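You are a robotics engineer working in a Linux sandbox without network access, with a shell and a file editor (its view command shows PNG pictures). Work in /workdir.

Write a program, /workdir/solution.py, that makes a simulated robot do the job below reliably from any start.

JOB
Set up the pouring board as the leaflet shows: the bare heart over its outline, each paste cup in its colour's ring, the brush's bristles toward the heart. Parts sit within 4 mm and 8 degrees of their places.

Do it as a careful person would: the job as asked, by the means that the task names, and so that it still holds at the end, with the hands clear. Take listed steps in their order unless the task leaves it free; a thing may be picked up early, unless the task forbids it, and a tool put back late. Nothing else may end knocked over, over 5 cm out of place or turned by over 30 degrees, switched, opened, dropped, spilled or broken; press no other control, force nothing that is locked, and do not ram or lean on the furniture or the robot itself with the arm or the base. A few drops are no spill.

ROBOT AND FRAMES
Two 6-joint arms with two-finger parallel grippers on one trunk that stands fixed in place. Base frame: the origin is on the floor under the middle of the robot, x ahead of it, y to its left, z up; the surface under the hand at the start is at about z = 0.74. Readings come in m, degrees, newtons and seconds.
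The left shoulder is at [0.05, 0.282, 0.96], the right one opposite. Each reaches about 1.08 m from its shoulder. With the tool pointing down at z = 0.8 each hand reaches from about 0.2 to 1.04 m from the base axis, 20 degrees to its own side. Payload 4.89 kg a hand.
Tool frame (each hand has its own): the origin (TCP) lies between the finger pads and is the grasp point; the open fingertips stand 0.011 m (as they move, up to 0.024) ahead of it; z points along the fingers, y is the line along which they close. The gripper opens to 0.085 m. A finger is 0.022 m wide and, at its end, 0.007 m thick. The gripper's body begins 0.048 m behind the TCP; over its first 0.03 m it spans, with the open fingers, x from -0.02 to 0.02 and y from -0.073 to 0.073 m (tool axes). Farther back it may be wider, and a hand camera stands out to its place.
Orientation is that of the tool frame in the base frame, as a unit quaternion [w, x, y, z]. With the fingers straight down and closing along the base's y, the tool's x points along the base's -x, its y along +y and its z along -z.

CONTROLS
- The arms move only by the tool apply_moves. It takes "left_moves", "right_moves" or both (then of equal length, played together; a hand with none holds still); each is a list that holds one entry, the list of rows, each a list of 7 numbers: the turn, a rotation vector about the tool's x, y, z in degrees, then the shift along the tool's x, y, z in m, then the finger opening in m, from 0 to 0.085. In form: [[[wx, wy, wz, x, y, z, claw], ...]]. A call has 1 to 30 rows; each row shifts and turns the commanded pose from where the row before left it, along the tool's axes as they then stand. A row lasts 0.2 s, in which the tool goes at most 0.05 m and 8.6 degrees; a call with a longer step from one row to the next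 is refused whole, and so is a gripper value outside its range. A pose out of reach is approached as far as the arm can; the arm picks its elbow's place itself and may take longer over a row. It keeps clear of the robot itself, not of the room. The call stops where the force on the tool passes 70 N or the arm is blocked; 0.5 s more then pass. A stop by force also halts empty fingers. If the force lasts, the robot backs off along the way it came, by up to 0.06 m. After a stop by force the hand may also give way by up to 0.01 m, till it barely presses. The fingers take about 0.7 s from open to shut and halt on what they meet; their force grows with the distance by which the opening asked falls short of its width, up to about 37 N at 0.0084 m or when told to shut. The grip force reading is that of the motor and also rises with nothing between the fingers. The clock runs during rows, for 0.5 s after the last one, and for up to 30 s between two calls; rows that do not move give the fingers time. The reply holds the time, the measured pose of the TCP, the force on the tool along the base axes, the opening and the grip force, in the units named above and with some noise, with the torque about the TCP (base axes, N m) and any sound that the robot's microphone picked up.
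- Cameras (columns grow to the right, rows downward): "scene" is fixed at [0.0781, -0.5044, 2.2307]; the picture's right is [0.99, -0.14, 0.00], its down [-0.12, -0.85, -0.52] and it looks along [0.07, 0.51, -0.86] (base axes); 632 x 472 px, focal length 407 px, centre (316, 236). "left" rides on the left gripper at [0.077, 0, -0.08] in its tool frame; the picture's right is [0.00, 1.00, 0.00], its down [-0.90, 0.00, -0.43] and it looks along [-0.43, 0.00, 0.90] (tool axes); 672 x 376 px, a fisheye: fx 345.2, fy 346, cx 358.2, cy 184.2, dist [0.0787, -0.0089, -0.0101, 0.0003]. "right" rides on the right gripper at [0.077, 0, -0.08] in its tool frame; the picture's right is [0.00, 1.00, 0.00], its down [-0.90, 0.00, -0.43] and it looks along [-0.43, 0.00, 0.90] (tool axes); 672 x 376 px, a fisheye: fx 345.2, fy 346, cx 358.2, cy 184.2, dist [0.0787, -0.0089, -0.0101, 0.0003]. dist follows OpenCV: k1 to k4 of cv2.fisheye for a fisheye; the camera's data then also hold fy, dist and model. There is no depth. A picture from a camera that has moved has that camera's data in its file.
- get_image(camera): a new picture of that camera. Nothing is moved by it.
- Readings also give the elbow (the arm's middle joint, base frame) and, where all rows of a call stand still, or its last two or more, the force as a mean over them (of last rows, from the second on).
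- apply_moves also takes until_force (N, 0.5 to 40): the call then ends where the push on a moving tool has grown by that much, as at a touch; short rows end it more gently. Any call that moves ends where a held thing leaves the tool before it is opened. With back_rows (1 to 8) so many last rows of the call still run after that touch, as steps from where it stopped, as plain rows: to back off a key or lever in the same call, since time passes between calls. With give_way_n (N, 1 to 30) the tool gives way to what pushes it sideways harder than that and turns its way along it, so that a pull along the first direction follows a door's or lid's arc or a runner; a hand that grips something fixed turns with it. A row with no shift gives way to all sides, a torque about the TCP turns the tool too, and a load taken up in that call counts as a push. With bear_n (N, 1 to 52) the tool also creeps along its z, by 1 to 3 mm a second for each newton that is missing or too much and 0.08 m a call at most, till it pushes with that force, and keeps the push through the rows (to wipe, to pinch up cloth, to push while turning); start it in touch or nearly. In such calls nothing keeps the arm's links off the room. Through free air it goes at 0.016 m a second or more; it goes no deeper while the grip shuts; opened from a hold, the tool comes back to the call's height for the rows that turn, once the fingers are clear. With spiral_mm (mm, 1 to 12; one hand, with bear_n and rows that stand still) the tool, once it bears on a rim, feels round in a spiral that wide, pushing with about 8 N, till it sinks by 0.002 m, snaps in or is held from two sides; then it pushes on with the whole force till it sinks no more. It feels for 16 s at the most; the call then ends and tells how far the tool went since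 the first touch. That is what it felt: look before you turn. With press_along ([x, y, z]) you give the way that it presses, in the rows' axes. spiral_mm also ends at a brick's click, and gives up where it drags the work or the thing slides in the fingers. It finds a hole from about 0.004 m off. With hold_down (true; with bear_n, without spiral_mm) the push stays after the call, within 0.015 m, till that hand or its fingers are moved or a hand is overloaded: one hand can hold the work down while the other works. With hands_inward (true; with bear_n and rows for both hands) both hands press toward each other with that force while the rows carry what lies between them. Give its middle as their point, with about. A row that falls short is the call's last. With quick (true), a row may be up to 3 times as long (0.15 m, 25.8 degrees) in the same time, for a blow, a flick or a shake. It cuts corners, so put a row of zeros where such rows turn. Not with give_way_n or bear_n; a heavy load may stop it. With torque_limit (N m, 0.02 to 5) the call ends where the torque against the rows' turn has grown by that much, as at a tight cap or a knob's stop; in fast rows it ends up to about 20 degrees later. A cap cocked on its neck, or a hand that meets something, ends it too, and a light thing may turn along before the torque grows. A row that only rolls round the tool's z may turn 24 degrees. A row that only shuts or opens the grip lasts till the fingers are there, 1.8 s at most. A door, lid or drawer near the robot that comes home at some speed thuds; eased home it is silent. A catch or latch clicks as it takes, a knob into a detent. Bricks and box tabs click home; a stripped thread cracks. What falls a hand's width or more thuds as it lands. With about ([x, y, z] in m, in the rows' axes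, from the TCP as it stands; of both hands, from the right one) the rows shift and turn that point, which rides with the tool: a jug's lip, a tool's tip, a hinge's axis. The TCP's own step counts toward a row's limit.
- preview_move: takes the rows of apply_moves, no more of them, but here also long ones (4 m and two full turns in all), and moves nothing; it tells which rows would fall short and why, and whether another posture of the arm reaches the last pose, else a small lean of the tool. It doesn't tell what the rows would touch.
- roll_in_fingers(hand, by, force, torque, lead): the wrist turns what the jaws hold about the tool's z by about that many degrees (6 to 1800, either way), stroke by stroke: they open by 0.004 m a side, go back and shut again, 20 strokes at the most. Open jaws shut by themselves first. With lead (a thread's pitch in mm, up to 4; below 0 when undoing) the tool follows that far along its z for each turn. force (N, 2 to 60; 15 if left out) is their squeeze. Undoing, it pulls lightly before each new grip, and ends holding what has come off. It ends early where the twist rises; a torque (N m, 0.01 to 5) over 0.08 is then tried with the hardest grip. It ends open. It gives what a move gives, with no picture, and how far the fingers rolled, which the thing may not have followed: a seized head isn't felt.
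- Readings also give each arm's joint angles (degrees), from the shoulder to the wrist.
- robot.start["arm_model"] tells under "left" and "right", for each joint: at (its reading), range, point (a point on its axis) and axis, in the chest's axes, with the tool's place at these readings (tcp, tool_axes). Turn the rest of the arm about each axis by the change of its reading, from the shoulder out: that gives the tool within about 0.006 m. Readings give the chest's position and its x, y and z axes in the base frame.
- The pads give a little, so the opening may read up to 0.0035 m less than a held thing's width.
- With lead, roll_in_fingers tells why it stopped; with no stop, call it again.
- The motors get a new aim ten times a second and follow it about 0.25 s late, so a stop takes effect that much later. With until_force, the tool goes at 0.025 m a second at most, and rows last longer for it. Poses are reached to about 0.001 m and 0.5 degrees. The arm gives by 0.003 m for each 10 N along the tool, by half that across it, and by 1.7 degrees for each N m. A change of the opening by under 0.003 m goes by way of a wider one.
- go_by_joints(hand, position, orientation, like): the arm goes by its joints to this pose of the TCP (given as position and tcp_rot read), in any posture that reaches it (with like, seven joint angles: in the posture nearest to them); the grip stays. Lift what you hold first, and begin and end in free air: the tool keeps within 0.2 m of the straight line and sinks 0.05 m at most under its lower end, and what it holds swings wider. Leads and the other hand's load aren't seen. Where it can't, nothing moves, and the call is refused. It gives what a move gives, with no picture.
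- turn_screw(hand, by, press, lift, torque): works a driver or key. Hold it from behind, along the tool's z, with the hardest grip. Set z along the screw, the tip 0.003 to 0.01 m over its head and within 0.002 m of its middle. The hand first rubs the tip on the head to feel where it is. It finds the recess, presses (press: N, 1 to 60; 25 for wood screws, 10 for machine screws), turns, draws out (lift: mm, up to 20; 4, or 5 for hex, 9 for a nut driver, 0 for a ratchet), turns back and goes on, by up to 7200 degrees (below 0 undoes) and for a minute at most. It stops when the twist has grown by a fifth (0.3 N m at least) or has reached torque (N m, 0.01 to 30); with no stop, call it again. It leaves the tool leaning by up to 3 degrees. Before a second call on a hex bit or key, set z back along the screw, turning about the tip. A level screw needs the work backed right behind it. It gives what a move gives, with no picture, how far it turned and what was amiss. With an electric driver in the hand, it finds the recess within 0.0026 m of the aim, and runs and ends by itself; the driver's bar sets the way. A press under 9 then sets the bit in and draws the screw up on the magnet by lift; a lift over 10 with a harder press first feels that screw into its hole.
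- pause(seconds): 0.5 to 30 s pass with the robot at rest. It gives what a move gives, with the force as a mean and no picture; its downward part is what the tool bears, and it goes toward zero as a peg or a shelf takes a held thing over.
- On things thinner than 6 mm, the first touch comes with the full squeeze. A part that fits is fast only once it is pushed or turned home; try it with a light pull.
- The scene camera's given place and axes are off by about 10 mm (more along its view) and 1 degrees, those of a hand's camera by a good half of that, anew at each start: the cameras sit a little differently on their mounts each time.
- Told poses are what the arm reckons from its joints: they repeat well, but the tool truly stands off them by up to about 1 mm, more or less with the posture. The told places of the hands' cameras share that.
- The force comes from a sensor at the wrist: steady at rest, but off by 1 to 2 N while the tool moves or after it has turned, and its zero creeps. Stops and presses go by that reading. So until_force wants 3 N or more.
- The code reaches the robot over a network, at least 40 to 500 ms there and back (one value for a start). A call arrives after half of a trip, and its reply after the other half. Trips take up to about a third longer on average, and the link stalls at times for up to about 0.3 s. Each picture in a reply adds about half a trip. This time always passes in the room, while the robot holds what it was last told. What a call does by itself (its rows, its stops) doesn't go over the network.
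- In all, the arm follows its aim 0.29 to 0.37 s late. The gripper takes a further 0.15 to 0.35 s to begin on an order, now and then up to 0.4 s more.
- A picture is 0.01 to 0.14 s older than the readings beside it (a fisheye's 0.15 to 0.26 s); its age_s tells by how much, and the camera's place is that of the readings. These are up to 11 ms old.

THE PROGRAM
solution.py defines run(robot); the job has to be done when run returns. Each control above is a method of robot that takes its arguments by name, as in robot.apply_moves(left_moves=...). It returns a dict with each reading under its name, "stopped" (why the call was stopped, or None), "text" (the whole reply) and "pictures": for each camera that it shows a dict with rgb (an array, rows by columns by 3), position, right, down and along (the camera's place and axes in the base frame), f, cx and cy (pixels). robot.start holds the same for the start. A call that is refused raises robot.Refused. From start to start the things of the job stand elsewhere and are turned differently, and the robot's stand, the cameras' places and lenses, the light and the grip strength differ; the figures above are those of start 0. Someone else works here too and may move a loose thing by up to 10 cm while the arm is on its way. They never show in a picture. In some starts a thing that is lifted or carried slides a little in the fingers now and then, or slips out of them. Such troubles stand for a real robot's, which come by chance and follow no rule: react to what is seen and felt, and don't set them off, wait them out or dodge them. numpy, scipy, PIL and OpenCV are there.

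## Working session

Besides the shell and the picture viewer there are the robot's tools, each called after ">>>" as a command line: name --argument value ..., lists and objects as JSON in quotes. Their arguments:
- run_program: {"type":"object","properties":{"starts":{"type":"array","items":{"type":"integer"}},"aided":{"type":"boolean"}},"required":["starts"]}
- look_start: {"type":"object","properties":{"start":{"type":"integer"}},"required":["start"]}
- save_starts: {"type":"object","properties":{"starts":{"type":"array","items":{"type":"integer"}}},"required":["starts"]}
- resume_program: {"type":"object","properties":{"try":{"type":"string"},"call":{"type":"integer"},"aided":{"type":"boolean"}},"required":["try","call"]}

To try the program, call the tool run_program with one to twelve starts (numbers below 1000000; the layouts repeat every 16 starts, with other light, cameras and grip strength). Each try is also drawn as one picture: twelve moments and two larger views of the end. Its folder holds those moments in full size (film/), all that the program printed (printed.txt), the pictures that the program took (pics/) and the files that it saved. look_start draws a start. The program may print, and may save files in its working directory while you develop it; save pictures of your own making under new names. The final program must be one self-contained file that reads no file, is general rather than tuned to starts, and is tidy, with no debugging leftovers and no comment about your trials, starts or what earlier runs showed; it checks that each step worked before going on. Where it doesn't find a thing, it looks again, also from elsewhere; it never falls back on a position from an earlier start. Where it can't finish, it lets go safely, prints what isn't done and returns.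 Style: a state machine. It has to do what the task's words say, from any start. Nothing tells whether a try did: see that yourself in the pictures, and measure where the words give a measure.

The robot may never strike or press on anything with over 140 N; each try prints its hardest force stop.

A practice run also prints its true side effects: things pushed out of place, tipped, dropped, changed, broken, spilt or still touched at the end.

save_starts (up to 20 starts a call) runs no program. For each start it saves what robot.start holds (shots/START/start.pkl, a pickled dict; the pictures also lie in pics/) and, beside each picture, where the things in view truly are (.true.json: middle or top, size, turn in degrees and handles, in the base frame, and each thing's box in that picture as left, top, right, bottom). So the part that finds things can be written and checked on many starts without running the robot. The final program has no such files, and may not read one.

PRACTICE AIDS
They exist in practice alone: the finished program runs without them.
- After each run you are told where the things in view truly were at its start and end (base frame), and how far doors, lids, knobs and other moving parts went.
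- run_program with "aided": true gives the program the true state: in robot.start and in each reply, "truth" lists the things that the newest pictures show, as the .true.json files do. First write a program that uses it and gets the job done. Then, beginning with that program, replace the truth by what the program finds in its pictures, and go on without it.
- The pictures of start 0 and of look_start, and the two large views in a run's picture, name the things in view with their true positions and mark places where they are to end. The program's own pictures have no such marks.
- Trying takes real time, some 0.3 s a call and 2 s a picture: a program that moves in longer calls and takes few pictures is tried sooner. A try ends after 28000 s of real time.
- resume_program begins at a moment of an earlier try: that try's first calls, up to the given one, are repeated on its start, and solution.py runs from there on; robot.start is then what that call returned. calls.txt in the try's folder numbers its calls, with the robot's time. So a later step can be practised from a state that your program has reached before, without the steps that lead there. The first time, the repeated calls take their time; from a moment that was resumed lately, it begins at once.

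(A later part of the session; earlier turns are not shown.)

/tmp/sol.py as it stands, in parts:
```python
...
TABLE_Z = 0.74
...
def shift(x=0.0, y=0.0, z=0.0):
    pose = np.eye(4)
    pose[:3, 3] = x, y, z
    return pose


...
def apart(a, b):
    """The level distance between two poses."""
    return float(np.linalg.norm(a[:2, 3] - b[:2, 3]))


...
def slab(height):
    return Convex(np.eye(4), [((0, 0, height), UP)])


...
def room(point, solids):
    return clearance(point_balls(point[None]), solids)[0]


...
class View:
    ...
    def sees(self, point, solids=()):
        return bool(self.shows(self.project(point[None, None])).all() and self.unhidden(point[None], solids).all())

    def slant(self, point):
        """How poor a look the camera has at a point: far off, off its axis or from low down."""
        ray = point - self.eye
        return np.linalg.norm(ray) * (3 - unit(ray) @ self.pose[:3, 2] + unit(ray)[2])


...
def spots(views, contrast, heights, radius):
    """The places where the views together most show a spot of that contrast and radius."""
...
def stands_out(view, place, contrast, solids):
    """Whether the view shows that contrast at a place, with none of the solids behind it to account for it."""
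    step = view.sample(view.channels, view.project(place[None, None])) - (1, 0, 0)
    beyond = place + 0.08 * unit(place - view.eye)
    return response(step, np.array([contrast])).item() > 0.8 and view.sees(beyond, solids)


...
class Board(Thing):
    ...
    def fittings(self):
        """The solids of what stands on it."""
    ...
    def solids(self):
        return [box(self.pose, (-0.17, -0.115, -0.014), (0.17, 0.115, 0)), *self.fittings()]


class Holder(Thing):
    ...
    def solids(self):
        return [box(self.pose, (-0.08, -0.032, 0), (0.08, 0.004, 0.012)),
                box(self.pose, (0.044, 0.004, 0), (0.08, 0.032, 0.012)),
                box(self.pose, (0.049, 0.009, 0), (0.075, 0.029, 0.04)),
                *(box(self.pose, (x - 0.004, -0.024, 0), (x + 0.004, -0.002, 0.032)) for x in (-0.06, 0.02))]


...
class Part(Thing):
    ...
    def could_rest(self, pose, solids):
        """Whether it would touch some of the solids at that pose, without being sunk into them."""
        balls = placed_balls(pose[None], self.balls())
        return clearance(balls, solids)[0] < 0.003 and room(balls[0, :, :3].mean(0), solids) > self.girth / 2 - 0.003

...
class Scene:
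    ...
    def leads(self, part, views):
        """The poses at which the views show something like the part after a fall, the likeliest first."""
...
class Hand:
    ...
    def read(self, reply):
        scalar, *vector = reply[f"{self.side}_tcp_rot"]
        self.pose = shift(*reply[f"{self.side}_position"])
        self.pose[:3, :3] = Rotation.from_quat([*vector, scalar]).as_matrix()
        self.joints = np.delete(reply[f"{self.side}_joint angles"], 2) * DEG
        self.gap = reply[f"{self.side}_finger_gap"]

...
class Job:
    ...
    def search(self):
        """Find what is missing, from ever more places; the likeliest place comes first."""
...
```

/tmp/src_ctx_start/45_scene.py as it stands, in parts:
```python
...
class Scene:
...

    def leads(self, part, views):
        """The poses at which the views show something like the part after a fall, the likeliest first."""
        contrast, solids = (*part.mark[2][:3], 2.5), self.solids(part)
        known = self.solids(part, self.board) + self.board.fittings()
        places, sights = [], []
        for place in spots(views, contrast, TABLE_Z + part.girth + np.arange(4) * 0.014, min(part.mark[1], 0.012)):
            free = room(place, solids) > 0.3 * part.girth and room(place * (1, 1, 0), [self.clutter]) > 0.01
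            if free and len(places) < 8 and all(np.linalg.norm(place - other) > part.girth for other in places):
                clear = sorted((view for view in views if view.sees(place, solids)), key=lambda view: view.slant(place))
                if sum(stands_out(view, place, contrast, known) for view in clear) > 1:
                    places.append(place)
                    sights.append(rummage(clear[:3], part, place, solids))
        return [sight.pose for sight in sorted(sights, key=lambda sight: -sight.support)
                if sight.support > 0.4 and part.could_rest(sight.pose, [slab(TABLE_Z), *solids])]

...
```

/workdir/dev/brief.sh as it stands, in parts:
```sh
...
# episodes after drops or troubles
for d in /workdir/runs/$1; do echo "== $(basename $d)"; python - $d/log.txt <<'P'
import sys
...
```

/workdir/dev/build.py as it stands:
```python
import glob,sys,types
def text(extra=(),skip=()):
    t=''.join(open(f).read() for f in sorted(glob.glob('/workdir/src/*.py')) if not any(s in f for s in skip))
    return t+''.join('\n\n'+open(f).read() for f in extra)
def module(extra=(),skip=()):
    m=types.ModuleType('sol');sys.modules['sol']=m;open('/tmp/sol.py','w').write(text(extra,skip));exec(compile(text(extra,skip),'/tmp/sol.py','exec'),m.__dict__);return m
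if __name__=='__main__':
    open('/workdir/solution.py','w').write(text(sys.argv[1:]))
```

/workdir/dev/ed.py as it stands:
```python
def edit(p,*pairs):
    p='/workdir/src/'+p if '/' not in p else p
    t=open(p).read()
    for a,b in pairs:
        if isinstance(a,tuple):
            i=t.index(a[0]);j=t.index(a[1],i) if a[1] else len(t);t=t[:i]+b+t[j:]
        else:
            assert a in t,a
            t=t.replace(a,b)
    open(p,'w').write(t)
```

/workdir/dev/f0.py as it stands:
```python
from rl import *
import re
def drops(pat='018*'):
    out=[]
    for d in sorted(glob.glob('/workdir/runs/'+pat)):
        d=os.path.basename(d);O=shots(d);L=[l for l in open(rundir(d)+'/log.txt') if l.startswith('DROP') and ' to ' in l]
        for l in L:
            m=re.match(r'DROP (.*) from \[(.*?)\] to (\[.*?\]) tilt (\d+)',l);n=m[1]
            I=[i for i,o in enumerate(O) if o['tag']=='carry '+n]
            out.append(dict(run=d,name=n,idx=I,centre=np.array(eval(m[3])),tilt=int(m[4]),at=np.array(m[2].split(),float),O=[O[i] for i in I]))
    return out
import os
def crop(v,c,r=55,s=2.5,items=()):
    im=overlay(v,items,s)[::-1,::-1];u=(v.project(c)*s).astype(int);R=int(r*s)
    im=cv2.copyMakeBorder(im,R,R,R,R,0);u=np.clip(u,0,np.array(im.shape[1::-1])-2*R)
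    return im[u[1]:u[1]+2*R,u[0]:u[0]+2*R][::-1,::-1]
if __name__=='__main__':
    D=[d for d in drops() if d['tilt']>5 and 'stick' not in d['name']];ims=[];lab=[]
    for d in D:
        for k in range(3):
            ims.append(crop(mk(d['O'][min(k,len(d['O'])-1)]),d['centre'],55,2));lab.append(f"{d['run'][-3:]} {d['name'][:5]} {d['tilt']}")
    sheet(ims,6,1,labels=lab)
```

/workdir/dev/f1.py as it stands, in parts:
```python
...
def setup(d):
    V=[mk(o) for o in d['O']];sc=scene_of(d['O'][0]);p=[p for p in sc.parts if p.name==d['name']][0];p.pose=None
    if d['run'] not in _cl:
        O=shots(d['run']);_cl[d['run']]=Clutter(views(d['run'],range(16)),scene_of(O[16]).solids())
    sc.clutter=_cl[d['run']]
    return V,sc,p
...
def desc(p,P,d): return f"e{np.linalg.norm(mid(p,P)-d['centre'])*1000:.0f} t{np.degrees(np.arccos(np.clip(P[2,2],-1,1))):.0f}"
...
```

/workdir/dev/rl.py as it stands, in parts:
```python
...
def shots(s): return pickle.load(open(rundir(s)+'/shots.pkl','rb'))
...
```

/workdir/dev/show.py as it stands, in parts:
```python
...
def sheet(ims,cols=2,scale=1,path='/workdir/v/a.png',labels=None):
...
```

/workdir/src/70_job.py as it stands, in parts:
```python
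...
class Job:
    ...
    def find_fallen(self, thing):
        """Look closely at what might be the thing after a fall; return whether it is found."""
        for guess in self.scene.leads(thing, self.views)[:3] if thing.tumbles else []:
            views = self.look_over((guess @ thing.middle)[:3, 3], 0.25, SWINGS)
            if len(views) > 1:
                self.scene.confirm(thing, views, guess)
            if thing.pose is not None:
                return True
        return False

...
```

```bash
cd /workdir/dev; cat > f15.py <<'EOF'
from f1 import *
O=shots('021_start113');d=dict(run='021_start113',name='riser cup 2',O=O[31:52],centre=np.array((0.715,0.114,0.776)))
V,sc,p=setup(d)
for o in O[31:67]:
    for t in o['truth'] or []:
        if 'riser' in t['name'] and np.linalg.norm(t['centre']-d['centre'])<0.02: tt=t
print(tt)
V=sorted([v for v in V if v.sees(d['centre'])],key=lambda v:v.slant(d['centre']))
sheet([crop(v,d['centre'],80,2) for v in V[:8]],4,1)
EOF
python f15.py; cat ../src/35_edges.py
```

```text
# ---------------------------------------------------------------------------------------------
# Edges: a thing is found where the edges that it should show are in the picture
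#
# An edge point is a row of place (3), outward direction (3) and contrast (5).  A contrast weighs
# the step in the three colour channels from outside to inside, or else a step of any kind, so that a
# clear edge gives about 1; its last number is the point's weight.
# ---------------------------------------------------------------------------------------------

DARK = (-4.0, 0, 0, 0, 1)
SILVER = (-4.0, -2.0, -1.5, 0, 1)
RED = (0, -1.5, 4.0, 0, 1)
GOLD = (0, 4.0, -4.0, 0, 1)
WOOD = (0, 7.0, 0, 0, 1)
BLUE = (0, -3.0, 0, 0, 1)
DEEP_BLUE = (-2.0, -2.0, 0, 0, 1)
BROWN = (-2.0, 2.0, 2.0, 0, 1)
TAN = (0, 8.0, 0, 3.0, 1)
PALE_BLUE = (0, -10.0, -7.0, 2.5, 1)
PLAIN = (0, 0, 0, 6.0, 1)
CLEAR = (0, 0, 0, 8.0, 0.6)
FAINT = (0, 0, 0, 10.0, 0.3)


def circle(x, y, radius, count=36):
    """An outline: points in the plane z = 0, in order, and their outward normals."""
    angles = np.arange(count) * 2 * np.pi / count
    normals = np.c_[np.cos(angles), np.sin(angles), np.zeros(count)]
    return (x, y, 0) + radius * normals, normals


def rectangle(low, high, step=0.005):
    corners = np.array([(*low, 0), (high[0], low[1], 0), (*high, 0), (low[0], high[1], 0)], float)
    sides = [np.linspace(a, b, int(np.linalg.norm(b - a) / step) + 3)
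             for a, b in zip(corners, np.roll(corners, -1, 0))]
    normals = [np.tile(np.cross(unit(side[-1] - side[0]), UP), (len(side), 1)) for side in sides]
    return np.vstack(sides), np.vstack(normals)


def stadium(length, width):
    """A strip with round ends along y, from y = 0; the ends have many points, so that they count."""
    radius, angles = width / 2, (np.arange(14) + 0.5) * np.pi / 14
    along = np.linspace(radius, length - radius, 18)
    normals = np.vstack([np.tile((1.0, 0, 0), (len(along), 1)), np.c_[np.cos(angles), np.sin(angles), 0 * angles]])
    half = np.outer(np.r_[along, np.full(len(angles), along[-1])], (0, 1, 0)) + radius * normals
    return np.vstack([half, (0, length, 0) - half]), np.vstack([normals, -normals])


def edge_points(points, tangents, outward, eye, contrast):
    across = unit(np.cross(tangents, points - eye))
    across *= np.where((across * outward).sum(1, keepdims=True) < 0, -1, 1)
    return np.hstack([points, across, np.tile(contrast, (len(points), 1))])


def wire(outline, height, width, eye, contrast):
    """Both edges of a thin round line that runs along an outline at some height."""
    points, tangents = outline[0] + height * UP, np.cross(UP, outline[1])
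    across = unit(np.cross(tangents, points - eye))
    return np.vstack([edge_points(points + side * width / 2 * across, tangents, side * across, eye, contrast)
                      for side in (-1, 1)])


def silhouette(outline, heights, eye, contrast, flare=0.0, band=False):
    """The edges of an outline drawn upward, wider by flare on top; a band has no end faces."""
    foot, normals = outline[0] + heights[0] * UP, outline[1]
    rise = heights[1] - heights[0]
    top = foot + flare * normals + rise * UP
    facing = ((eye - foot) * (normals - flare / max(rise, 1e-6) * UP)).sum(1)
    front, tangents = facing > 0, np.cross(UP, normals)
    edges = []
    for points, sign in ((foot, -1), (top, 1)):
        shown = front != (not band and sign * (eye[2] - points[0, 2]) > 0)
        edges.append(edge_points(points, tangents, (not band) * normals + sign * UP, eye, contrast)[shown])
    count = int(rise / 0.006)
    for k in np.flatnonzero(front != np.roll(front, 1)) if count else ():
        outward = normals[k] + normals[k - 1]
        k = k if abs(facing[k]) < abs(facing[k - 1]) else k - 1
        points = foot[k] + (np.arange(count)[:, None] + 0.5) / count * (top[k] - foot[k])
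        edges.append(edge_points(points, top[k] - foot[k], outward, eye, contrast))
    return np.vstack(edges)


def shaft(pieces, eye, count=12):
    """The edges of round pieces along the z axis, each given by its heights, radii and contrast."""
    return np.vstack([silhouette(circle(0, 0, radii[0], count), heights, eye, contrast, radii[1] - radii[0], True)
                      for heights, radii, contrast in pieces])


def moved_edges(pose, edges):
    return np.hstack([transform(pose, edges[:, :3]), edges[:, 3:6] @ pose[:3, :3].T, edges[:, 6:]])


def edges_in(view, thing, pose):
    return moved_edges(pose, thing.edges(transform(inverse(pose), view.eye)))


def response(steps, contrasts):
    """How well colour steps (edge x any x channel) match the edges' contrasts."""
    coloured = (steps * contrasts[:, None, :3]).sum(-1)
    plain = contrasts[:, None, 3] * np.linalg.norm(steps * (1, 0.7, 0.7), axis=-1)
    return np.where(plain > 0, np.maximum(coloured, plain), coloured)


def sweep(views, thing, guess, frame, spans, grain=3.5, solids=()):
    """The (score, pose) that matches best on a grid of shifts and turns in the frame's axes."""
    step = grain * max(np.linalg.norm(guess[:3, 3] - view.eye) / view.focal[0] for view in views)
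    steps = [step] * 3 + [min(step / thing.size, 12 * DEG)] * 3
    axes = [np.arange(-int(span / size), int(span / size) + 1) * size for span, size in zip(spans, steps)]
    shifts = np.array(list(product(*axes[:3]))) @ frame[:3, :3].T

    def matches(view, pose):
        edges = edges_in(view, thing, pose)
        edges = edges[::1 + len(edges) // 130]
        weights = edges[:, 10] * view.unhidden(edges[:, :3], solids)
        inside, outside = (view.project((edges[:, :3] + side * edges[:, 3:6])[:, None] + shifts)
                           for side in (-0.8 * step, 0.8 * step))
        match = response(view.sample(view.channels, inside) - view.sample(view.channels, outside), edges[:, 6:])
        match = np.where(view.shows(inside) & view.shows(outside), np.tanh(match), 0.15)
        return weights @ match / (weights.sum() + 1)

    best = (-np.inf, guess)
    for angles in product(*axes[3:]):
        pose = frame @ turn(*angles) @ inverse(frame) @ guess
        scores = np.mean([matches(view, pose) for view in views], axis=0)
        scores -= 0.02 * (np.linalg.norm(shifts, axis=1) / max(*spans[:3], step)
                          + np.linalg.norm(angles) / max(*spans[3:], DEG))
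        k = scores.argmax()
        if scores[k] > best[0]:
            best = (scores[k], shift(*shifts[k]) @ pose)
    return best


@dataclass
class Marks:
    """Edge points of a thing, in its frame, and where a view shows them."""
    view: View
    points: np.ndarray
    pixels: np.ndarray
    normals: np.ndarray
    weights: np.ndarray
    expected: float
    whole: float

    def errors(self, pose):
        return ((self.view.project(transform(pose, self.points)) - self.pixels) * self.normals).sum(1)

    def agreeing(self, pose):
        return self.weights @ np.exp(-(self.errors(pose) / 1.8) ** 4)


def measure(view, thing, pose, window, solids=()):
    """Look across each edge of the thing for its step in colour, up to window pixels away.

    From close by, several pixels count as one, as no thing is true to its shape that finely.
    """
    edges = edges_in(view, thing, pose)
    pixels = view.project(edges[:, :3])
    zoom = np.maximum(1, thing.near / np.linalg.norm(edges[:, :3] - view.eye, axis=1, keepdims=True))
    normals = zoom * unit(view.project(edges[:, :3] + 1e-4 * edges[:, 3:6]) - pixels)
    offsets = np.arange(-window - 2, window + 2.1, 0.5)
    line = pixels[:, None] + offsets[:, None] * normals[:, None]
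    visible = view.shows(line).all(1) & ~view.burnt_out(line) & view.unhidden(edges[:, :3], solids)
    along = normals[:, None, ::-1] * (1, -1)
    profile = sum(view.sample(view.channels, line + k * along) for k in (-1, 0, 1)) / 3
    match = response((profile[:, :-6] + profile[:, 1:-5] - profile[:, 5:-1] - profile[:, 6:]) / 2, edges[:, 6:])
    offsets = offsets[3:-3]
    peaks = (match[:, 1:-1] >= match[:, :-2]) & (match[:, 1:-1] > match[:, 2:])
    worth = np.tanh(match[:, 1:-1] / 1.5) * (1 - 0.4 * (offsets[1:-1] / window) ** 2) * peaks
    rows, best = np.arange(len(edges)), worth.argmax(1) + 1
    before, peak, after = (match[rows, best + k] for k in (-1, 0, 1))
    offset = offsets[best] + 0.25 * (after - before) / np.maximum(2 * peak - before - after, 1e-6)
    found = visible & peaks[rows, best - 1] & (peak > 0.25)
    return Marks(view, transform(inverse(pose), edges[found, :3]), (pixels + offset[:, None] * normals)[found],
                 (normals / zoom ** 2)[found], (edges[:, 10] * np.minimum(peak / 0.6, 1))[found],
                 edges[visible, 10].sum(), edges[:, 10].sum())


def adjust(errors, weights, spreads, softness, values):
    """Change the values, held near zero by their spreads, till most pixel errors vanish."""
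    spreads, free = np.asarray(spreads, float), np.flatnonzero(spreads)
    for _ in range(5):
        now = errors(values)
        slopes = np.array([errors(values + 1e-5 * (np.arange(len(values)) == k)) - now for k in free]) / 1e-5
        pull = slopes * weights / (1 + (now / softness) ** 2)
        hold = spreads[free] ** -2.0
        values[free] -= np.linalg.solve(pull @ slopes.T + np.diag(hold), pull @ now + hold * values[free])


@dataclass
class Sight:
    """A fitted pose with the share of its edges that is seen.

    support is the share of the seen edges that agree with the pose, and least that share in the worst view.
    """
    pose: np.ndarray
    seen: float
    support: float
    least: float

    @property
    def sure(self):
        return self.seen > 0.3 and self.support > 0.55

    @property
    def unanimous(self):
        return self.sure and self.least > 0.4


def fit(views, thing, guess, frame, spreads, solids=()):
    """Move the thing from the guess, along and about the frame's axes, till its edges match."""
    def placed(values):
        return frame @ nudge(values) @ inverse(frame) @ guess

    def errors(values):
        return np.concatenate([mark.errors(placed(values)) for mark in marks])

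    change = np.zeros(6)
    for window in (5, 3):
        marks = [measure(view, thing, placed(change), window, solids) for view in views]
        weights = np.concatenate([mark.weights for mark in marks])
        adjust(errors, weights, spreads, window / 3, change)
    agreeing, expected, whole = np.array([(mark.agreeing(placed(change)), mark.expected + 1e-6, mark.whole)
                                          for mark in marks]).T
    support = agreeing.sum() / expected.sum()
    return Sight(placed(change), expected.sum() / whole.sum(), support,
                 (agreeing / expected)[expected > 0.15 * whole].min(initial=support))


def track(views, thing, guess, reach=0.012, swing=6 * DEG, solids=()):
    """Find a thing that rests on its support near the guess."""
    spans, spreads = thing.slack(guess, reach, swing)
    pose = sweep(views, thing, guess, shift(*guess[:3, 3]), spans)[1]
    return fit(views, thing, pose, shift(*pose[:3, 3]), spreads, solids)


def track_held(views, part, guess, tool):
    """Find a part between the fingers, which shade it; it may have slid down along their pads."""
    across = tool[:3, 1]
    ahead = unit(np.cross(across, UP - 0.02 * tool[:3, 2]))
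    pads = shift(*tool[:3, 3])
    pads[:3, :3] = np.c_[ahead, across, np.cross(ahead, across)]
    spans, spreads = part.play
    shade = [box(tool, (-0.013, -0.006, -0.02), (0.013, 0.006, 0.03))]
    return fit(views, part, sweep(views, part, guess, pads, spans, solids=shade)[1], pads, spreads, shade)


def spots(views, contrast, heights, radius):
    """The places where the views together most show a spot of that contrast and radius."""
    step = min(radius / 3, 0.008)
    xs, ys = np.arange(0.15, 1.3, step), np.arange(-0.7, 0.8, step)

    def layer(height):
        places = np.stack(np.broadcast_arrays(xs[:, None], ys, height), -1)
        total, shown = np.zeros((2, *places.shape[:2]), np.float32)
        for view in views:
            pixels = view.project(places)
            weight = view.shows(pixels) * np.clip(2 - np.linalg.norm(places - view.eye, axis=-1) / 0.35, 0, 1)
            steps = view.sample(view.channels, pixels) - (1, 0, 0)
            total += weight * np.clip(response(steps, np.array([contrast])), -1, 2)
            shown += weight
        image, shown = total / (shown + 0.05), np.minimum(shown, 1)
        inner, outer = (cv2.GaussianBlur(image * shown, (0, 0), sigma) / (cv2.GaussianBlur(shown, (0, 0), sigma) + 0.02)
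                        for sigma in (0.6 * radius / step, 1.3 * radius / step))
        return (inner - outer) * shown

    layers = np.array([layer(height) for height in heights])
    strength = layers.max(0)
    rows, columns = np.nonzero((strength >= cv2.dilate(strength, np.ones((5, 5)))) & (strength > 0.05))
    places = np.c_[xs[rows], ys[columns], np.take(heights, layers.argmax(0)[rows, columns])]
    return places[np.argsort(-strength[rows, columns])]


def stands_out(view, place, contrast, solids):
    """Whether the view shows that contrast at a place, with none of the solids behind it to account for it."""
    step = view.sample(view.channels, view.project(place[None, None])) - (1, 0, 0)
    beyond = place + 0.08 * unit(place - view.eye)
    return response(step, np.array([contrast])).item() > 0.8 and view.sees(beyond, solids)


def discover(views, thing, resting, solids=()):
    """Sights of a thing anywhere on the table; resting is its pose but for place and heading."""
    point, radius, contrast, count = thing.mark
    point = transform(resting, point)
    places = [place for place in spots(views, (*contrast[:3], 0), [point[2]], radius) if room(place, solids) > 0.008]
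    for place in places[:count]:
        clear = [view for view in views if view.sees(place, solids)]
        for view in sorted(clear, key=lambda view: view.slant(place))[:3]:
            spans = (thing.stray * radius, thing.stray * radius, 0, 0, 0, thing.turns(resting))
            score, pose = sweep([view], thing, shift(*place - point) @ resting, shift(*place), spans, thing.grain)
            if score > 0.25 and (sight := track([view], thing, pose, 0.006, 4 * DEG, solids)).sure:
                yield sight
                break


def rummage(views, part, place, solids, *hints):
    """The best sight of a fallen part near a place; it may lie in any way on the table, the board or a ring."""
    span, guesses, sights = 0.008 + part.girth, [], []
    for tumble in part.tumbles:
        pose = shift(*place) @ tumble @ inverse(part.middle)
        pose = raised(pose, TABLE_Z + 0.016 - transform(pose, part.balls()[:, :3])[:, 2].min())
        guesses.append(sweep(views, part, pose, shift(*place), (span, span, 0.013, 0, 0, part.turns(pose)), 4))
    for pose in [pose for _, pose in sorted(guesses, key=lambda guess: -guess[0])[:2]] + list(hints):
        frame = level(*(pose @ part.middle)[:3, 3], yaw_of(pose))
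        pose = sweep(views, part, pose, frame, (0.004, 0.004, 0.004, *part.wobble), 2)[1]
        sights.append(fit(views, part, pose, frame, (0.005, 0.005, 0.005, *part.wobble), solids))
    return max(sights, key=lambda sight: sight.support)


def calibrate(views, board, mounts):
    """Fit the board's pose and the cameras' mounts together; return how well the views then agree."""
    start = board.pose

    def afloat(view):
        """The board as one view has it, free of the table."""
        pose = sweep([view], board, board.pose, board.pose, (0.025, 0.025, 0.015, 0, 0, 4 * DEG))[1]
        return fit([view], board, pose, pose, (0.01, 0.01, 0.01, 0.03, 0.03, 0.1))

    def errors(values):
        board.pose = start @ level(values[0], values[1], 0, values[2])
        for mount, value in zip(mounts, values[3:].reshape(-1, 6)):
            mount[:] = value
        return np.concatenate([mark.errors(board.pose) for mark in marks])

    spreads = [0.02, 0.02, 0.1] + ([0.005] * 3 + [0.01] * 3) * len(mounts)
    change = np.concatenate([np.zeros(3), *mounts])
    sights = [afloat(view) for view in views]
    poses = [sight.pose if sight.support > 0.4 else None for sight in sights]
    for window, softness in ((3, 15), (6, 3), (3, 1), (2, 0.7)):
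        marks = [measure(view, board, pose, window) for view, pose in zip(views, poses) if pose is not None]
        if not marks:
            return 0.0
        adjust(errors, np.concatenate([mark.weights for mark in marks]), spreads, softness, change)
        agreeing = abs(errors(change)) < 2
        poses = [board.pose] * len(views)
    return np.concatenate([mark.weights for mark in marks]) @ agreeing / sum(mark.expected for mark in marks)Traceback (most recent call last):
  File "/workdir/dev/f15.py", line 7, in <module>
    print(tt)
          ^^
NameError: name 'tt' is not defined. Did you mean: 't'?
```

View /workdir/v/a.png

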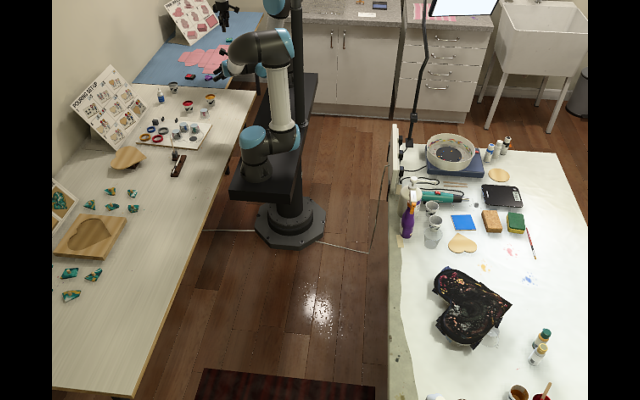

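```bash
cd /workdir/dev; cat > f15.py <<'EOF'
from f1 import *
O=shots('021_start113')
for k in (31,32,33,40,60,66):
    print(k,[(t['name'][-8:],t['centre'],t['tilt']) for t in O[k]['truth'] or [] if 'riser' in t['name'] and 'size' in t])
d=dict(run='021_start113',name='riser cup 2',O=O[31:52],centre=np.array((0.715,0.114,0.776)))
V,sc,p=setup(d)
V=sorted([v for v in V if v.sees(d['centre'])],key=lambda v:v.slant(d['centre']))
sheet([crop(v,d['centre'],80,2) for v in V[:8]],4,1)
EOF
python f15.py
```

```text
31 [('iser cup', [0.745, 0.155, 0.774], 0), ('iser cup', [0.619, -0.219, 0.76], 0), ('iser cup', [0.862, -0.254, 0.76], 0), ('iser cup', [0.78, 0.124, 0.776], 99)]
32 [('iser cup', [0.745, 0.155, 0.774], 0), ('iser cup', [0.619, -0.219, 0.76], 0), ('iser cup', [0.862, -0.254, 0.76], 0), ('iser cup', [0.78, 0.124, 0.776], 99)]
33 [('iser cup', [0.745, 0.155, 0.774], 0), ('iser cup', [0.619, -0.219, 0.76], 0), ('iser cup', [0.862, -0.254, 0.76], 0), ('iser cup', [0.78, 0.124, 0.776], 99)]
40 [('iser cup', [0.745, 0.155, 0.774], 0), ('iser cup', [0.619, -0.219, 0.76], 0), ('iser cup', [0.862, -0.254, 0.76], 0), ('iser cup', [0.78, 0.124, 0.776], 99)]
60 [('iser cup', [0.745, 0.155, 0.774], 0), ('iser cup', [0.619, -0.219, 0.76], 0), ('iser cup', [0.862, -0.254, 0.76], 0), ('iser cup', [0.78, 0.124, 0.776], 99)]
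66 [('iser cup', [0.745, 0.155, 0.774], 0), ('iser cup', [0.619, -0.219, 0.76], 0), ('iser cup', [0.862, -0.254, 0.76], 0), ('iser cup', [0.78, 0.124, 0.776], 99)]
```

View /workdir/v/a.png

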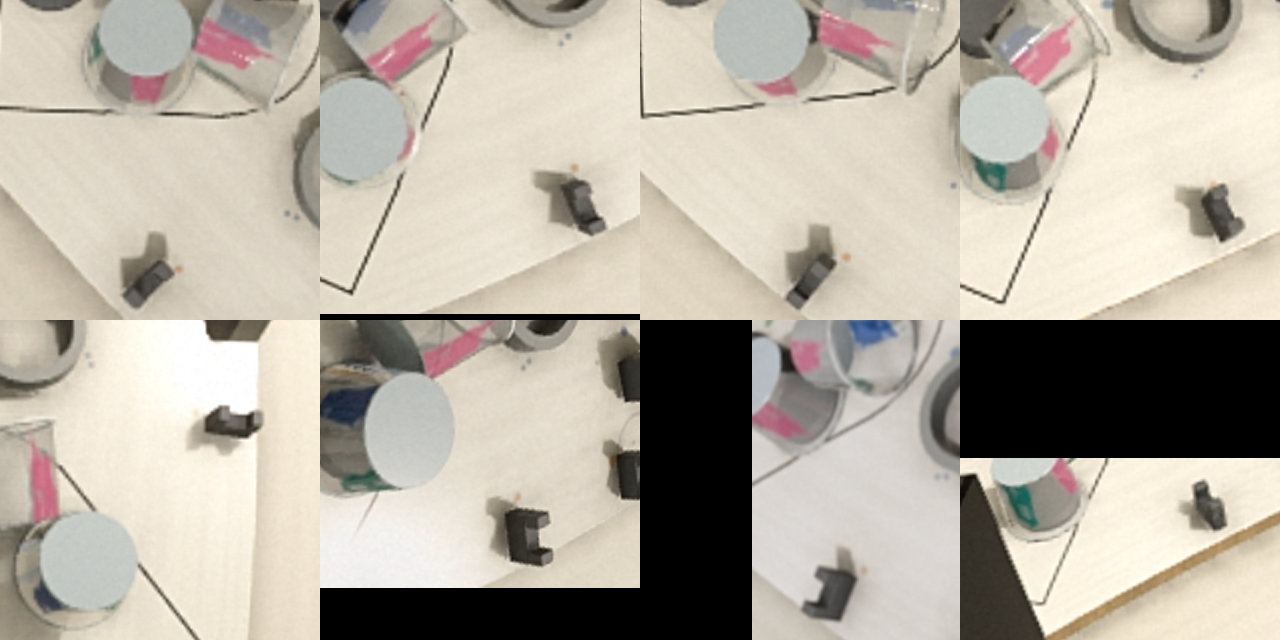

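```bash
cd /workdir/dev; cat > f15.py <<'EOF'
from f1 import *
O=shots('021_start113')
d=dict(run='021_start113',name='riser cup 2',O=O[31:52],centre=np.array((0.78,0.124,0.776)))
V,sc,p=setup(d)
G=sys.modules['sol'].__dict__;R=G['rummage'];S=[];sol=sc.solids(p)
def spy(*a): S.append((a[2],R(*a)));return S[-1][1]
G['rummage']=spy;L=sc.leads(p,V)
for pl,s in S: print(pl,f"{s.support:.2f} {s.least:.2f} {desc(p,s.pose,d)}",p.could_rest(s.pose,[slab(TABLE_Z),*sol]))
print(len(L))
for k in range(52,67): print(k,O[k]['side'],O[k]['pose'][:3,3], mk(O[k]).sees(d['centre']))
EOF
python f15.py
```

```text
[0.722 0.576 0.79 ] 0.53 0.46 e495 t104 True
[0.682 0.672 0.776] 0.61 0.47 e587 t111 False
[0.754 0.676 0.776] 0.56 0.48 e581 t103 False
[0.814 0.568 0.804] 0.56 0.52 e482 t71 True
[0.702 0.612 0.776] 0.53 0.48 e501 t101 True
[0.846 0.712 0.762] 0.56 0.52 e579 t64 True
[0.85  0.044 0.79 ] 0.63 0.41 e97 t174 False
[0.79  0.284 0.762] 0.47 0.28 e147 t98 False
4
52 right [ 0.482 -0.161  0.968] True
53 left [0.471 0.143 0.968] False
54 left [0.476 0.409 0.968] True
55 right [ 0.862 -0.18   0.967] False
56 left [0.855 0.159 0.968] True
57 left [0.9   0.366 0.96 ] False
58 left [0.833 0.687 0.907] False
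59 left [0.873 0.697 0.913] False
60 left [0.87  0.704 0.913] False
61 left [0.832 0.69  0.908] False
62 left [0.87  0.7   0.914] False
63 left [0.869 0.705 0.912] False
64 right [ 0.419 -0.361  0.919] False
65 right [ 0.422 -0.363  0.92 ] False
66 right [ 0.42  -0.357  0.919] False
```

```bash
cd /workdir; cat > /tmp/e1.py <<'EOF'
import sys; sys.path.insert(0,'dev')
from ed import edit
edit('45_scene.py',
('''    def leads(self, part, views):
        """The poses at which the views show something like the part after a fall, the likeliest first."""''',
'''    def leads(self, part, views, last_seen):
        """The poses at which the views show something like the part after a fall, the likeliest first."""'''),
("""        for place in spots(views, contrast, TABLE_Z + part.girth + np.arange(4) * 0.014, min(part.mark[1], 0.012)):
""","""        striking = spots(views, contrast, TABLE_Z + part.girth + np.arange(4) * 0.014, min(part.mark[1], 0.012))
        for place in sorted(striking, key=lambda place: apart(shift(*place), last_seen) > 0.25):
"""))
edit('70_job.py',("self.scene.leads(thing, self.views)","self.scene.leads(thing, self.views, self.last_seen)"))
EOF
python /tmp/e1.py; cd dev; sed -i 's/L=sc.leads(p,V)/L=sc.leads(p,V,shift(0.803,0.123,0.84))/' f15.py; python f15.py | head -10; cat f12.py
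```

```text
[0.85  0.044 0.79 ] 0.63 0.41 e97 t174 False
[0.79  0.284 0.762] 0.47 0.28 e147 t98 False
[0.866 0.284 0.762] 0.44 0.27 e155 t97 False
[0.694 0.288 0.762] 0.56 0.26 e150 t75 True
[0.754 0.284 0.762] 0.42 0.26 e137 t84 True
[0.722 0.284 0.762] 0.42 0.22 e146 t98 False
[ 0.798 -0.092  0.804] 0.37 0.31 e185 t117 True
[0.782 0.088 0.804] 0.64 0.47 e70 t177 False
2
52 right [ 0.482 -0.161  0.968] True
from f11 import *
G=sys.modules['sol'].__dict__;R=G['rummage']
def spy(v,pp,place,s,*a):
    x=R(v,pp,place,s,*a);print('  ',place,f'{x.support:.2f} {x.least:.2f} {x.seen:.2f}',desc(pp,x.pose,d),x.pose[:3,3],pp.could_rest(x.pose,[slab(TABLE_Z),*s]));return x
G['rummage']=spy
for k in eval(sys.argv[1]):
    d,V,sc,p=ld(k);print(d['name'])
    L=sc.leads(p,V[:3])
    for j in (3,):
        if L and j//3<=len(L): sc.confirm(p,V[j:j+3],L[j//3-1]);print('confirm',p.pose is not None)
    if k==0: sheet([crop(v,d['centre'],80,2) for v in V[:12]],4,1)
```

```bash
cd /workdir/dev; grep -n "last_seen" ../src/*.py | cut -c1-170; cat >> f15.py <<'EOF'
contrast=(*p.mark[2][:3],2.5);known=sc.solids(p,sc.board)+sc.board.fittings()
for nv in (2,3,21):
  W=V[:nv];P=spots(W,contrast,TABLE_Z+p.girth+np.arange(4)*0.014,0.012)
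  for r,pl in enumerate(P):
    if np.linalg.norm(pl[:2]-d['centre'][:2])<0.035:
        clear=[v for v in W if v.sees(pl,sol)]
        print(nv,r,pl,round(room(pl,sol),4),len(clear),sum(stands_out(v,pl,contrast,known) for v in clear))
clear=sorted((v for v in V if v.sees(d['centre'],sol)),key=lambda v:v.slant(d['centre']))
s=R(clear[:3],p,d['centre'],sol);print(s.support,s.least,desc(p,s.pose,d),p.could_rest(s.pose,[slab(TABLE_Z),*sol]))
EOF
python f15.py | tail -n +25
```

```text
../src/45_scene.py:98:    def leads(self, part, views, last_seen):
../src/45_scene.py:104:        for place in sorted(striking, key=lambda place: apart(shift(*place), last_seen) > 0.25):
../src/70_job.py:41:        self.move, self.last_seen = None, None
../src/70_job.py:97:        likely = self.last_seen if scene.mapped else scene.holder.pose if scene.missing()[0] in scene.tools else None
../src/70_job.py:324:        for guess in self.scene.leads(thing, self.views, self.last_seen)[:3] if thing.tumbles else []:
../src/70_job.py:372:        self.last_seen, self.views = part.pose, []
2 20 [0.79  0.136 0.776] 0.0195 2 0
2 50 [0.81  0.136 0.79 ] 0.0333 2 0
3 31 [0.794 0.136 0.776] 0.0193 3 0
21 77 [0.79  0.132 0.762] 0.0063 13 11
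0.7897661602204804 0.7517605364812386 e3 t102 True
```

```bash
cd /workdir; cat > /tmp/e1.py <<'EOF'
import sys; sys.path.insert(0,'dev')
from ed import edit
edit('45_scene.py',
("apart(shift(*place), last_seen) > 0.25):","apart(shift(*place), last_seen) // 0.12):"),
("free = room(place, solids) > 0.3 * part.girth","free = room(place, solids) > 0.2 * part.girth"))
EOF
python /tmp/e1.py; cd dev; cat > f16.py <<'EOF'
# leads+confirm on all logged drops
from f1 import *
import re,glob
G=sys.modules['sol'].__dict__
C=[]
for run in sorted(os.path.basename(r) for g in ('019*','021*') for r in glob.glob('/workdir/runs/'+g)):
    L=open(f'/workdir/runs/{run}/log.txt').read().split('\n')
    for i,l in enumerate(L):
        if l.startswith('DROP'):
            name=l[5:l.index(' from')];at=[float(x) for x in l[l.index('[')+1:-1].split()]
            r=[x for x in L[i:i+8] if x.startswith('recover')][0];s=[x for x in L[i:i+9] if x.startswith('search')]
            if not s: continue
            v0=int(re.search(r' v(\d+)',r)[1]);v1=int(re.search(r' v(\d+)',s[0])[1]);C.append((run,name,at,v0,v1))
last=None
for run,name,at,v0,v1 in C:
    if v1-v0<4: continue
    if run!=last: O=shots(run);last=run
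    key={'riser':'riser','brush':'dabbing','stir':'stir','dropper':'dropper'}.get(name.split()[0],name)
    T=[t for o in O[v0:v0+3] for t in o['truth'] or [] if key in t['name'] and 'size' in t]
    if key=='riser': T=[t for t in T if t['tilt']>3]
    if not T: print(run,name,'no truth');continue
    t=min(T,key=lambda t:np.linalg.norm(np.subtract(t['centre'],at)))
    d=dict(run=run,name=name,O=O[v0:v0+3],centre=np.array(t['centre']));V,sc,p=setup(d);t0=time.process_time()
    Ls=sc.leads(p,V,shift(*at))
    print(run[-3:],name,t['tilt'],f"roll {np.linalg.norm((d['centre']-at)[:2]):.2f}",f'{time.process_time()-t0:.0f}s',[desc(p,P,d) for P in Ls[:3]],flush=True)
EOF
sed -i 's/^import re,glob/import re,glob,os/' f16.py; timeout 560 python f16.py
```

```text
106 riser cup 1 65 roll 0.09 92s ['e1 t68', 'e183 t88', 'e327 t55']
106 silver paste cup 82 roll 0.11 140s ['e2 t75', 'e2 t75', 'e284 t45']
106 red paste cup 82 roll 0.12 107s ['e0 t82', 'e0 t82', 'e1 t80']
106 dropper 73 roll 0.02 78s ['e1 t74']
106 brush 18 roll 0.04 59s ['e2 t3', 'e42 t2']
106 stir stick 90 roll 0.01 39s ['e95 t91', 'e5 t94', 'e5 t86']
107 dropper 90 roll 0.27 39s ['e37 t89', 'e38 t89', 'e39 t87']
```

```bash
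ps aux --sort=-%cpu | head -5 | cut -c1-160; cd /workdir/dev; cat t6.py; cat score.py
```

```text
USER       PID %CPU %MEM    VSZ   RSS TTY      STAT START   TIME COMMAND
root         1  0.3  0.3  66044 13804 ?        S<Ll Dec22   2:15 /process_api --firecracker-init --addr 0.0.0.0:2024 --max-ws-buffer-size 32768 --block-local-co
root      8622  0.2  0.0      0     0 ?        I    10:14   0:02 [kdamond.0]
root        51  0.0  0.0      0     0 ?        S    Dec22   0:14 [kswapd0]
# tracking statistics per kind of part on logged runs
from rl import *
import os,collections
R=collections.defaultdict(lambda:([],[]));rng=np.random.default_rng(0)
kinds=sys.argv[2].split(',') if len(sys.argv)>2 else None
for d in sorted(glob.glob('/workdir/runs/'+sys.argv[1])):
    d=os.path.basename(d)
    if d=='012_start35': continue
    O=shots(d)
    for i,o in enumerate(O):
        st,*nm=o['tag'].split()
        if st not in('approach','check','inspect') or not o['truth']: continue
        if kinds and st!='inspect' and not any(k in o['tag'] for k in kinds): continue
        v=mk(o)
        for t in v.things:
            if not isinstance(t,Part) or kinds and not any(k in t.name for k in kinds): continue
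            if st=='inspect' and isinstance(t,Riser): continue
            if st!='inspect' and not(t.name.split()[0] in o['tag'] and np.linalg.norm(t.pose[:3,3]-o['pose'][:3,3])<0.22): continue
            sol=[s for u in v.things if u is not t for s in u.solids()]
            if isinstance(t,Stick): t.pose=o['things']['stir stick']
            s=track([v],t,shift(*rng.normal(0,0.0015,2),0)@t.pose,solids=sol);k=t.name.split()[0]
            if s.seen>0.15: R[k][0].append((s.support,s.seen,apart(s.pose,t.pose)*1000,int(d.split('start')[1]),i))
            s=track([v],t,shift(*rng.uniform(0.03,0.07)*unit(np.r_[rng.normal(0,1,2),0]))@t.pose,solids=sol)
            if s.seen>0.15: R[k][1].append(s.support)
for k,(p,n) in R.items():
    p=np.array(p)
    print(k,len(p),'pos',np.percentile(p[:,0],[0,2,5,20,50]),'err',np.percentile(p[:,2],[50,90,98,100]),'neg',np.percentile(n,[50,90,98,100]))
    print('   worst',[(int(a[3]),int(a[4]),float(round(a[0],2))) for a in p[np.argsort(p[:,0])[:5]]],[(int(a[3]),int(a[4]),float(round(a[2],1))) for a in p[np.argsort(-p[:,2])[:3]]])
# true end state of logged (aided) runs
from rl import *
import os
def score(d):
    O=shots(d);last={};ris=[]
    for o in O:
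        for t in o['truth'] or []:
            if 'size' not in t: continue
            if 'riser' in t['name']: ris=[r for r in ris if np.linalg.norm(np.subtract(r['centre'],t['centre']))>0.02]+[t]
            else: last[t['name']]=t
    b=last['pouring board'];B=inverse(truepose(b)[1]);out=[]
    def off(t,g): return np.linalg.norm(transform(B,t['centre'])[:2]-g)*1000
    out.append('ris '+' '.join(f"{min(off(r,g) for r in ris):.1f}" for g in DISCS));bad=max(min(off(r,g) for r in ris) for g in DISCS)>4
    for k,g in (('plywood',HEART_PLACE),('silver paste',RINGS['silver']),('gold paste',RINGS['gold']),('red paste',RINGS['red']),('dropper',RINGS['blue']),('dabbing',BRUSH_PLACE),('stir',STICK_PLACE)):
        t=[t for n,t in last.items() if k in n][0];e=off(t,g);y=wrap((t['yaw']-b['yaw'])*DEG)/DEG;bad|=e>4
        out.append(f"{k[:4]} {e:.1f}"+(f"/{y:.0f}°" if k in('plywood','dabbing') else '')+(f"/t{t['tilt']}" if t['tilt']>0 and k!='dabbing' else ''))
    print(d,'BAD' if bad else 'ok ',' | '.join(out))
for d in sorted(glob.glob('/workdir/runs/'+sys.argv[1])): score(os.path.basename(d))
```

```bash
cd /workdir; python dev/build.py dev/spy.py && python -c "import ast;ast.parse(open('solution.py').read())"; df -h /workdir | tail -1
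```

```text
/dev/vda        252G  6.0G   76G   8% /
```

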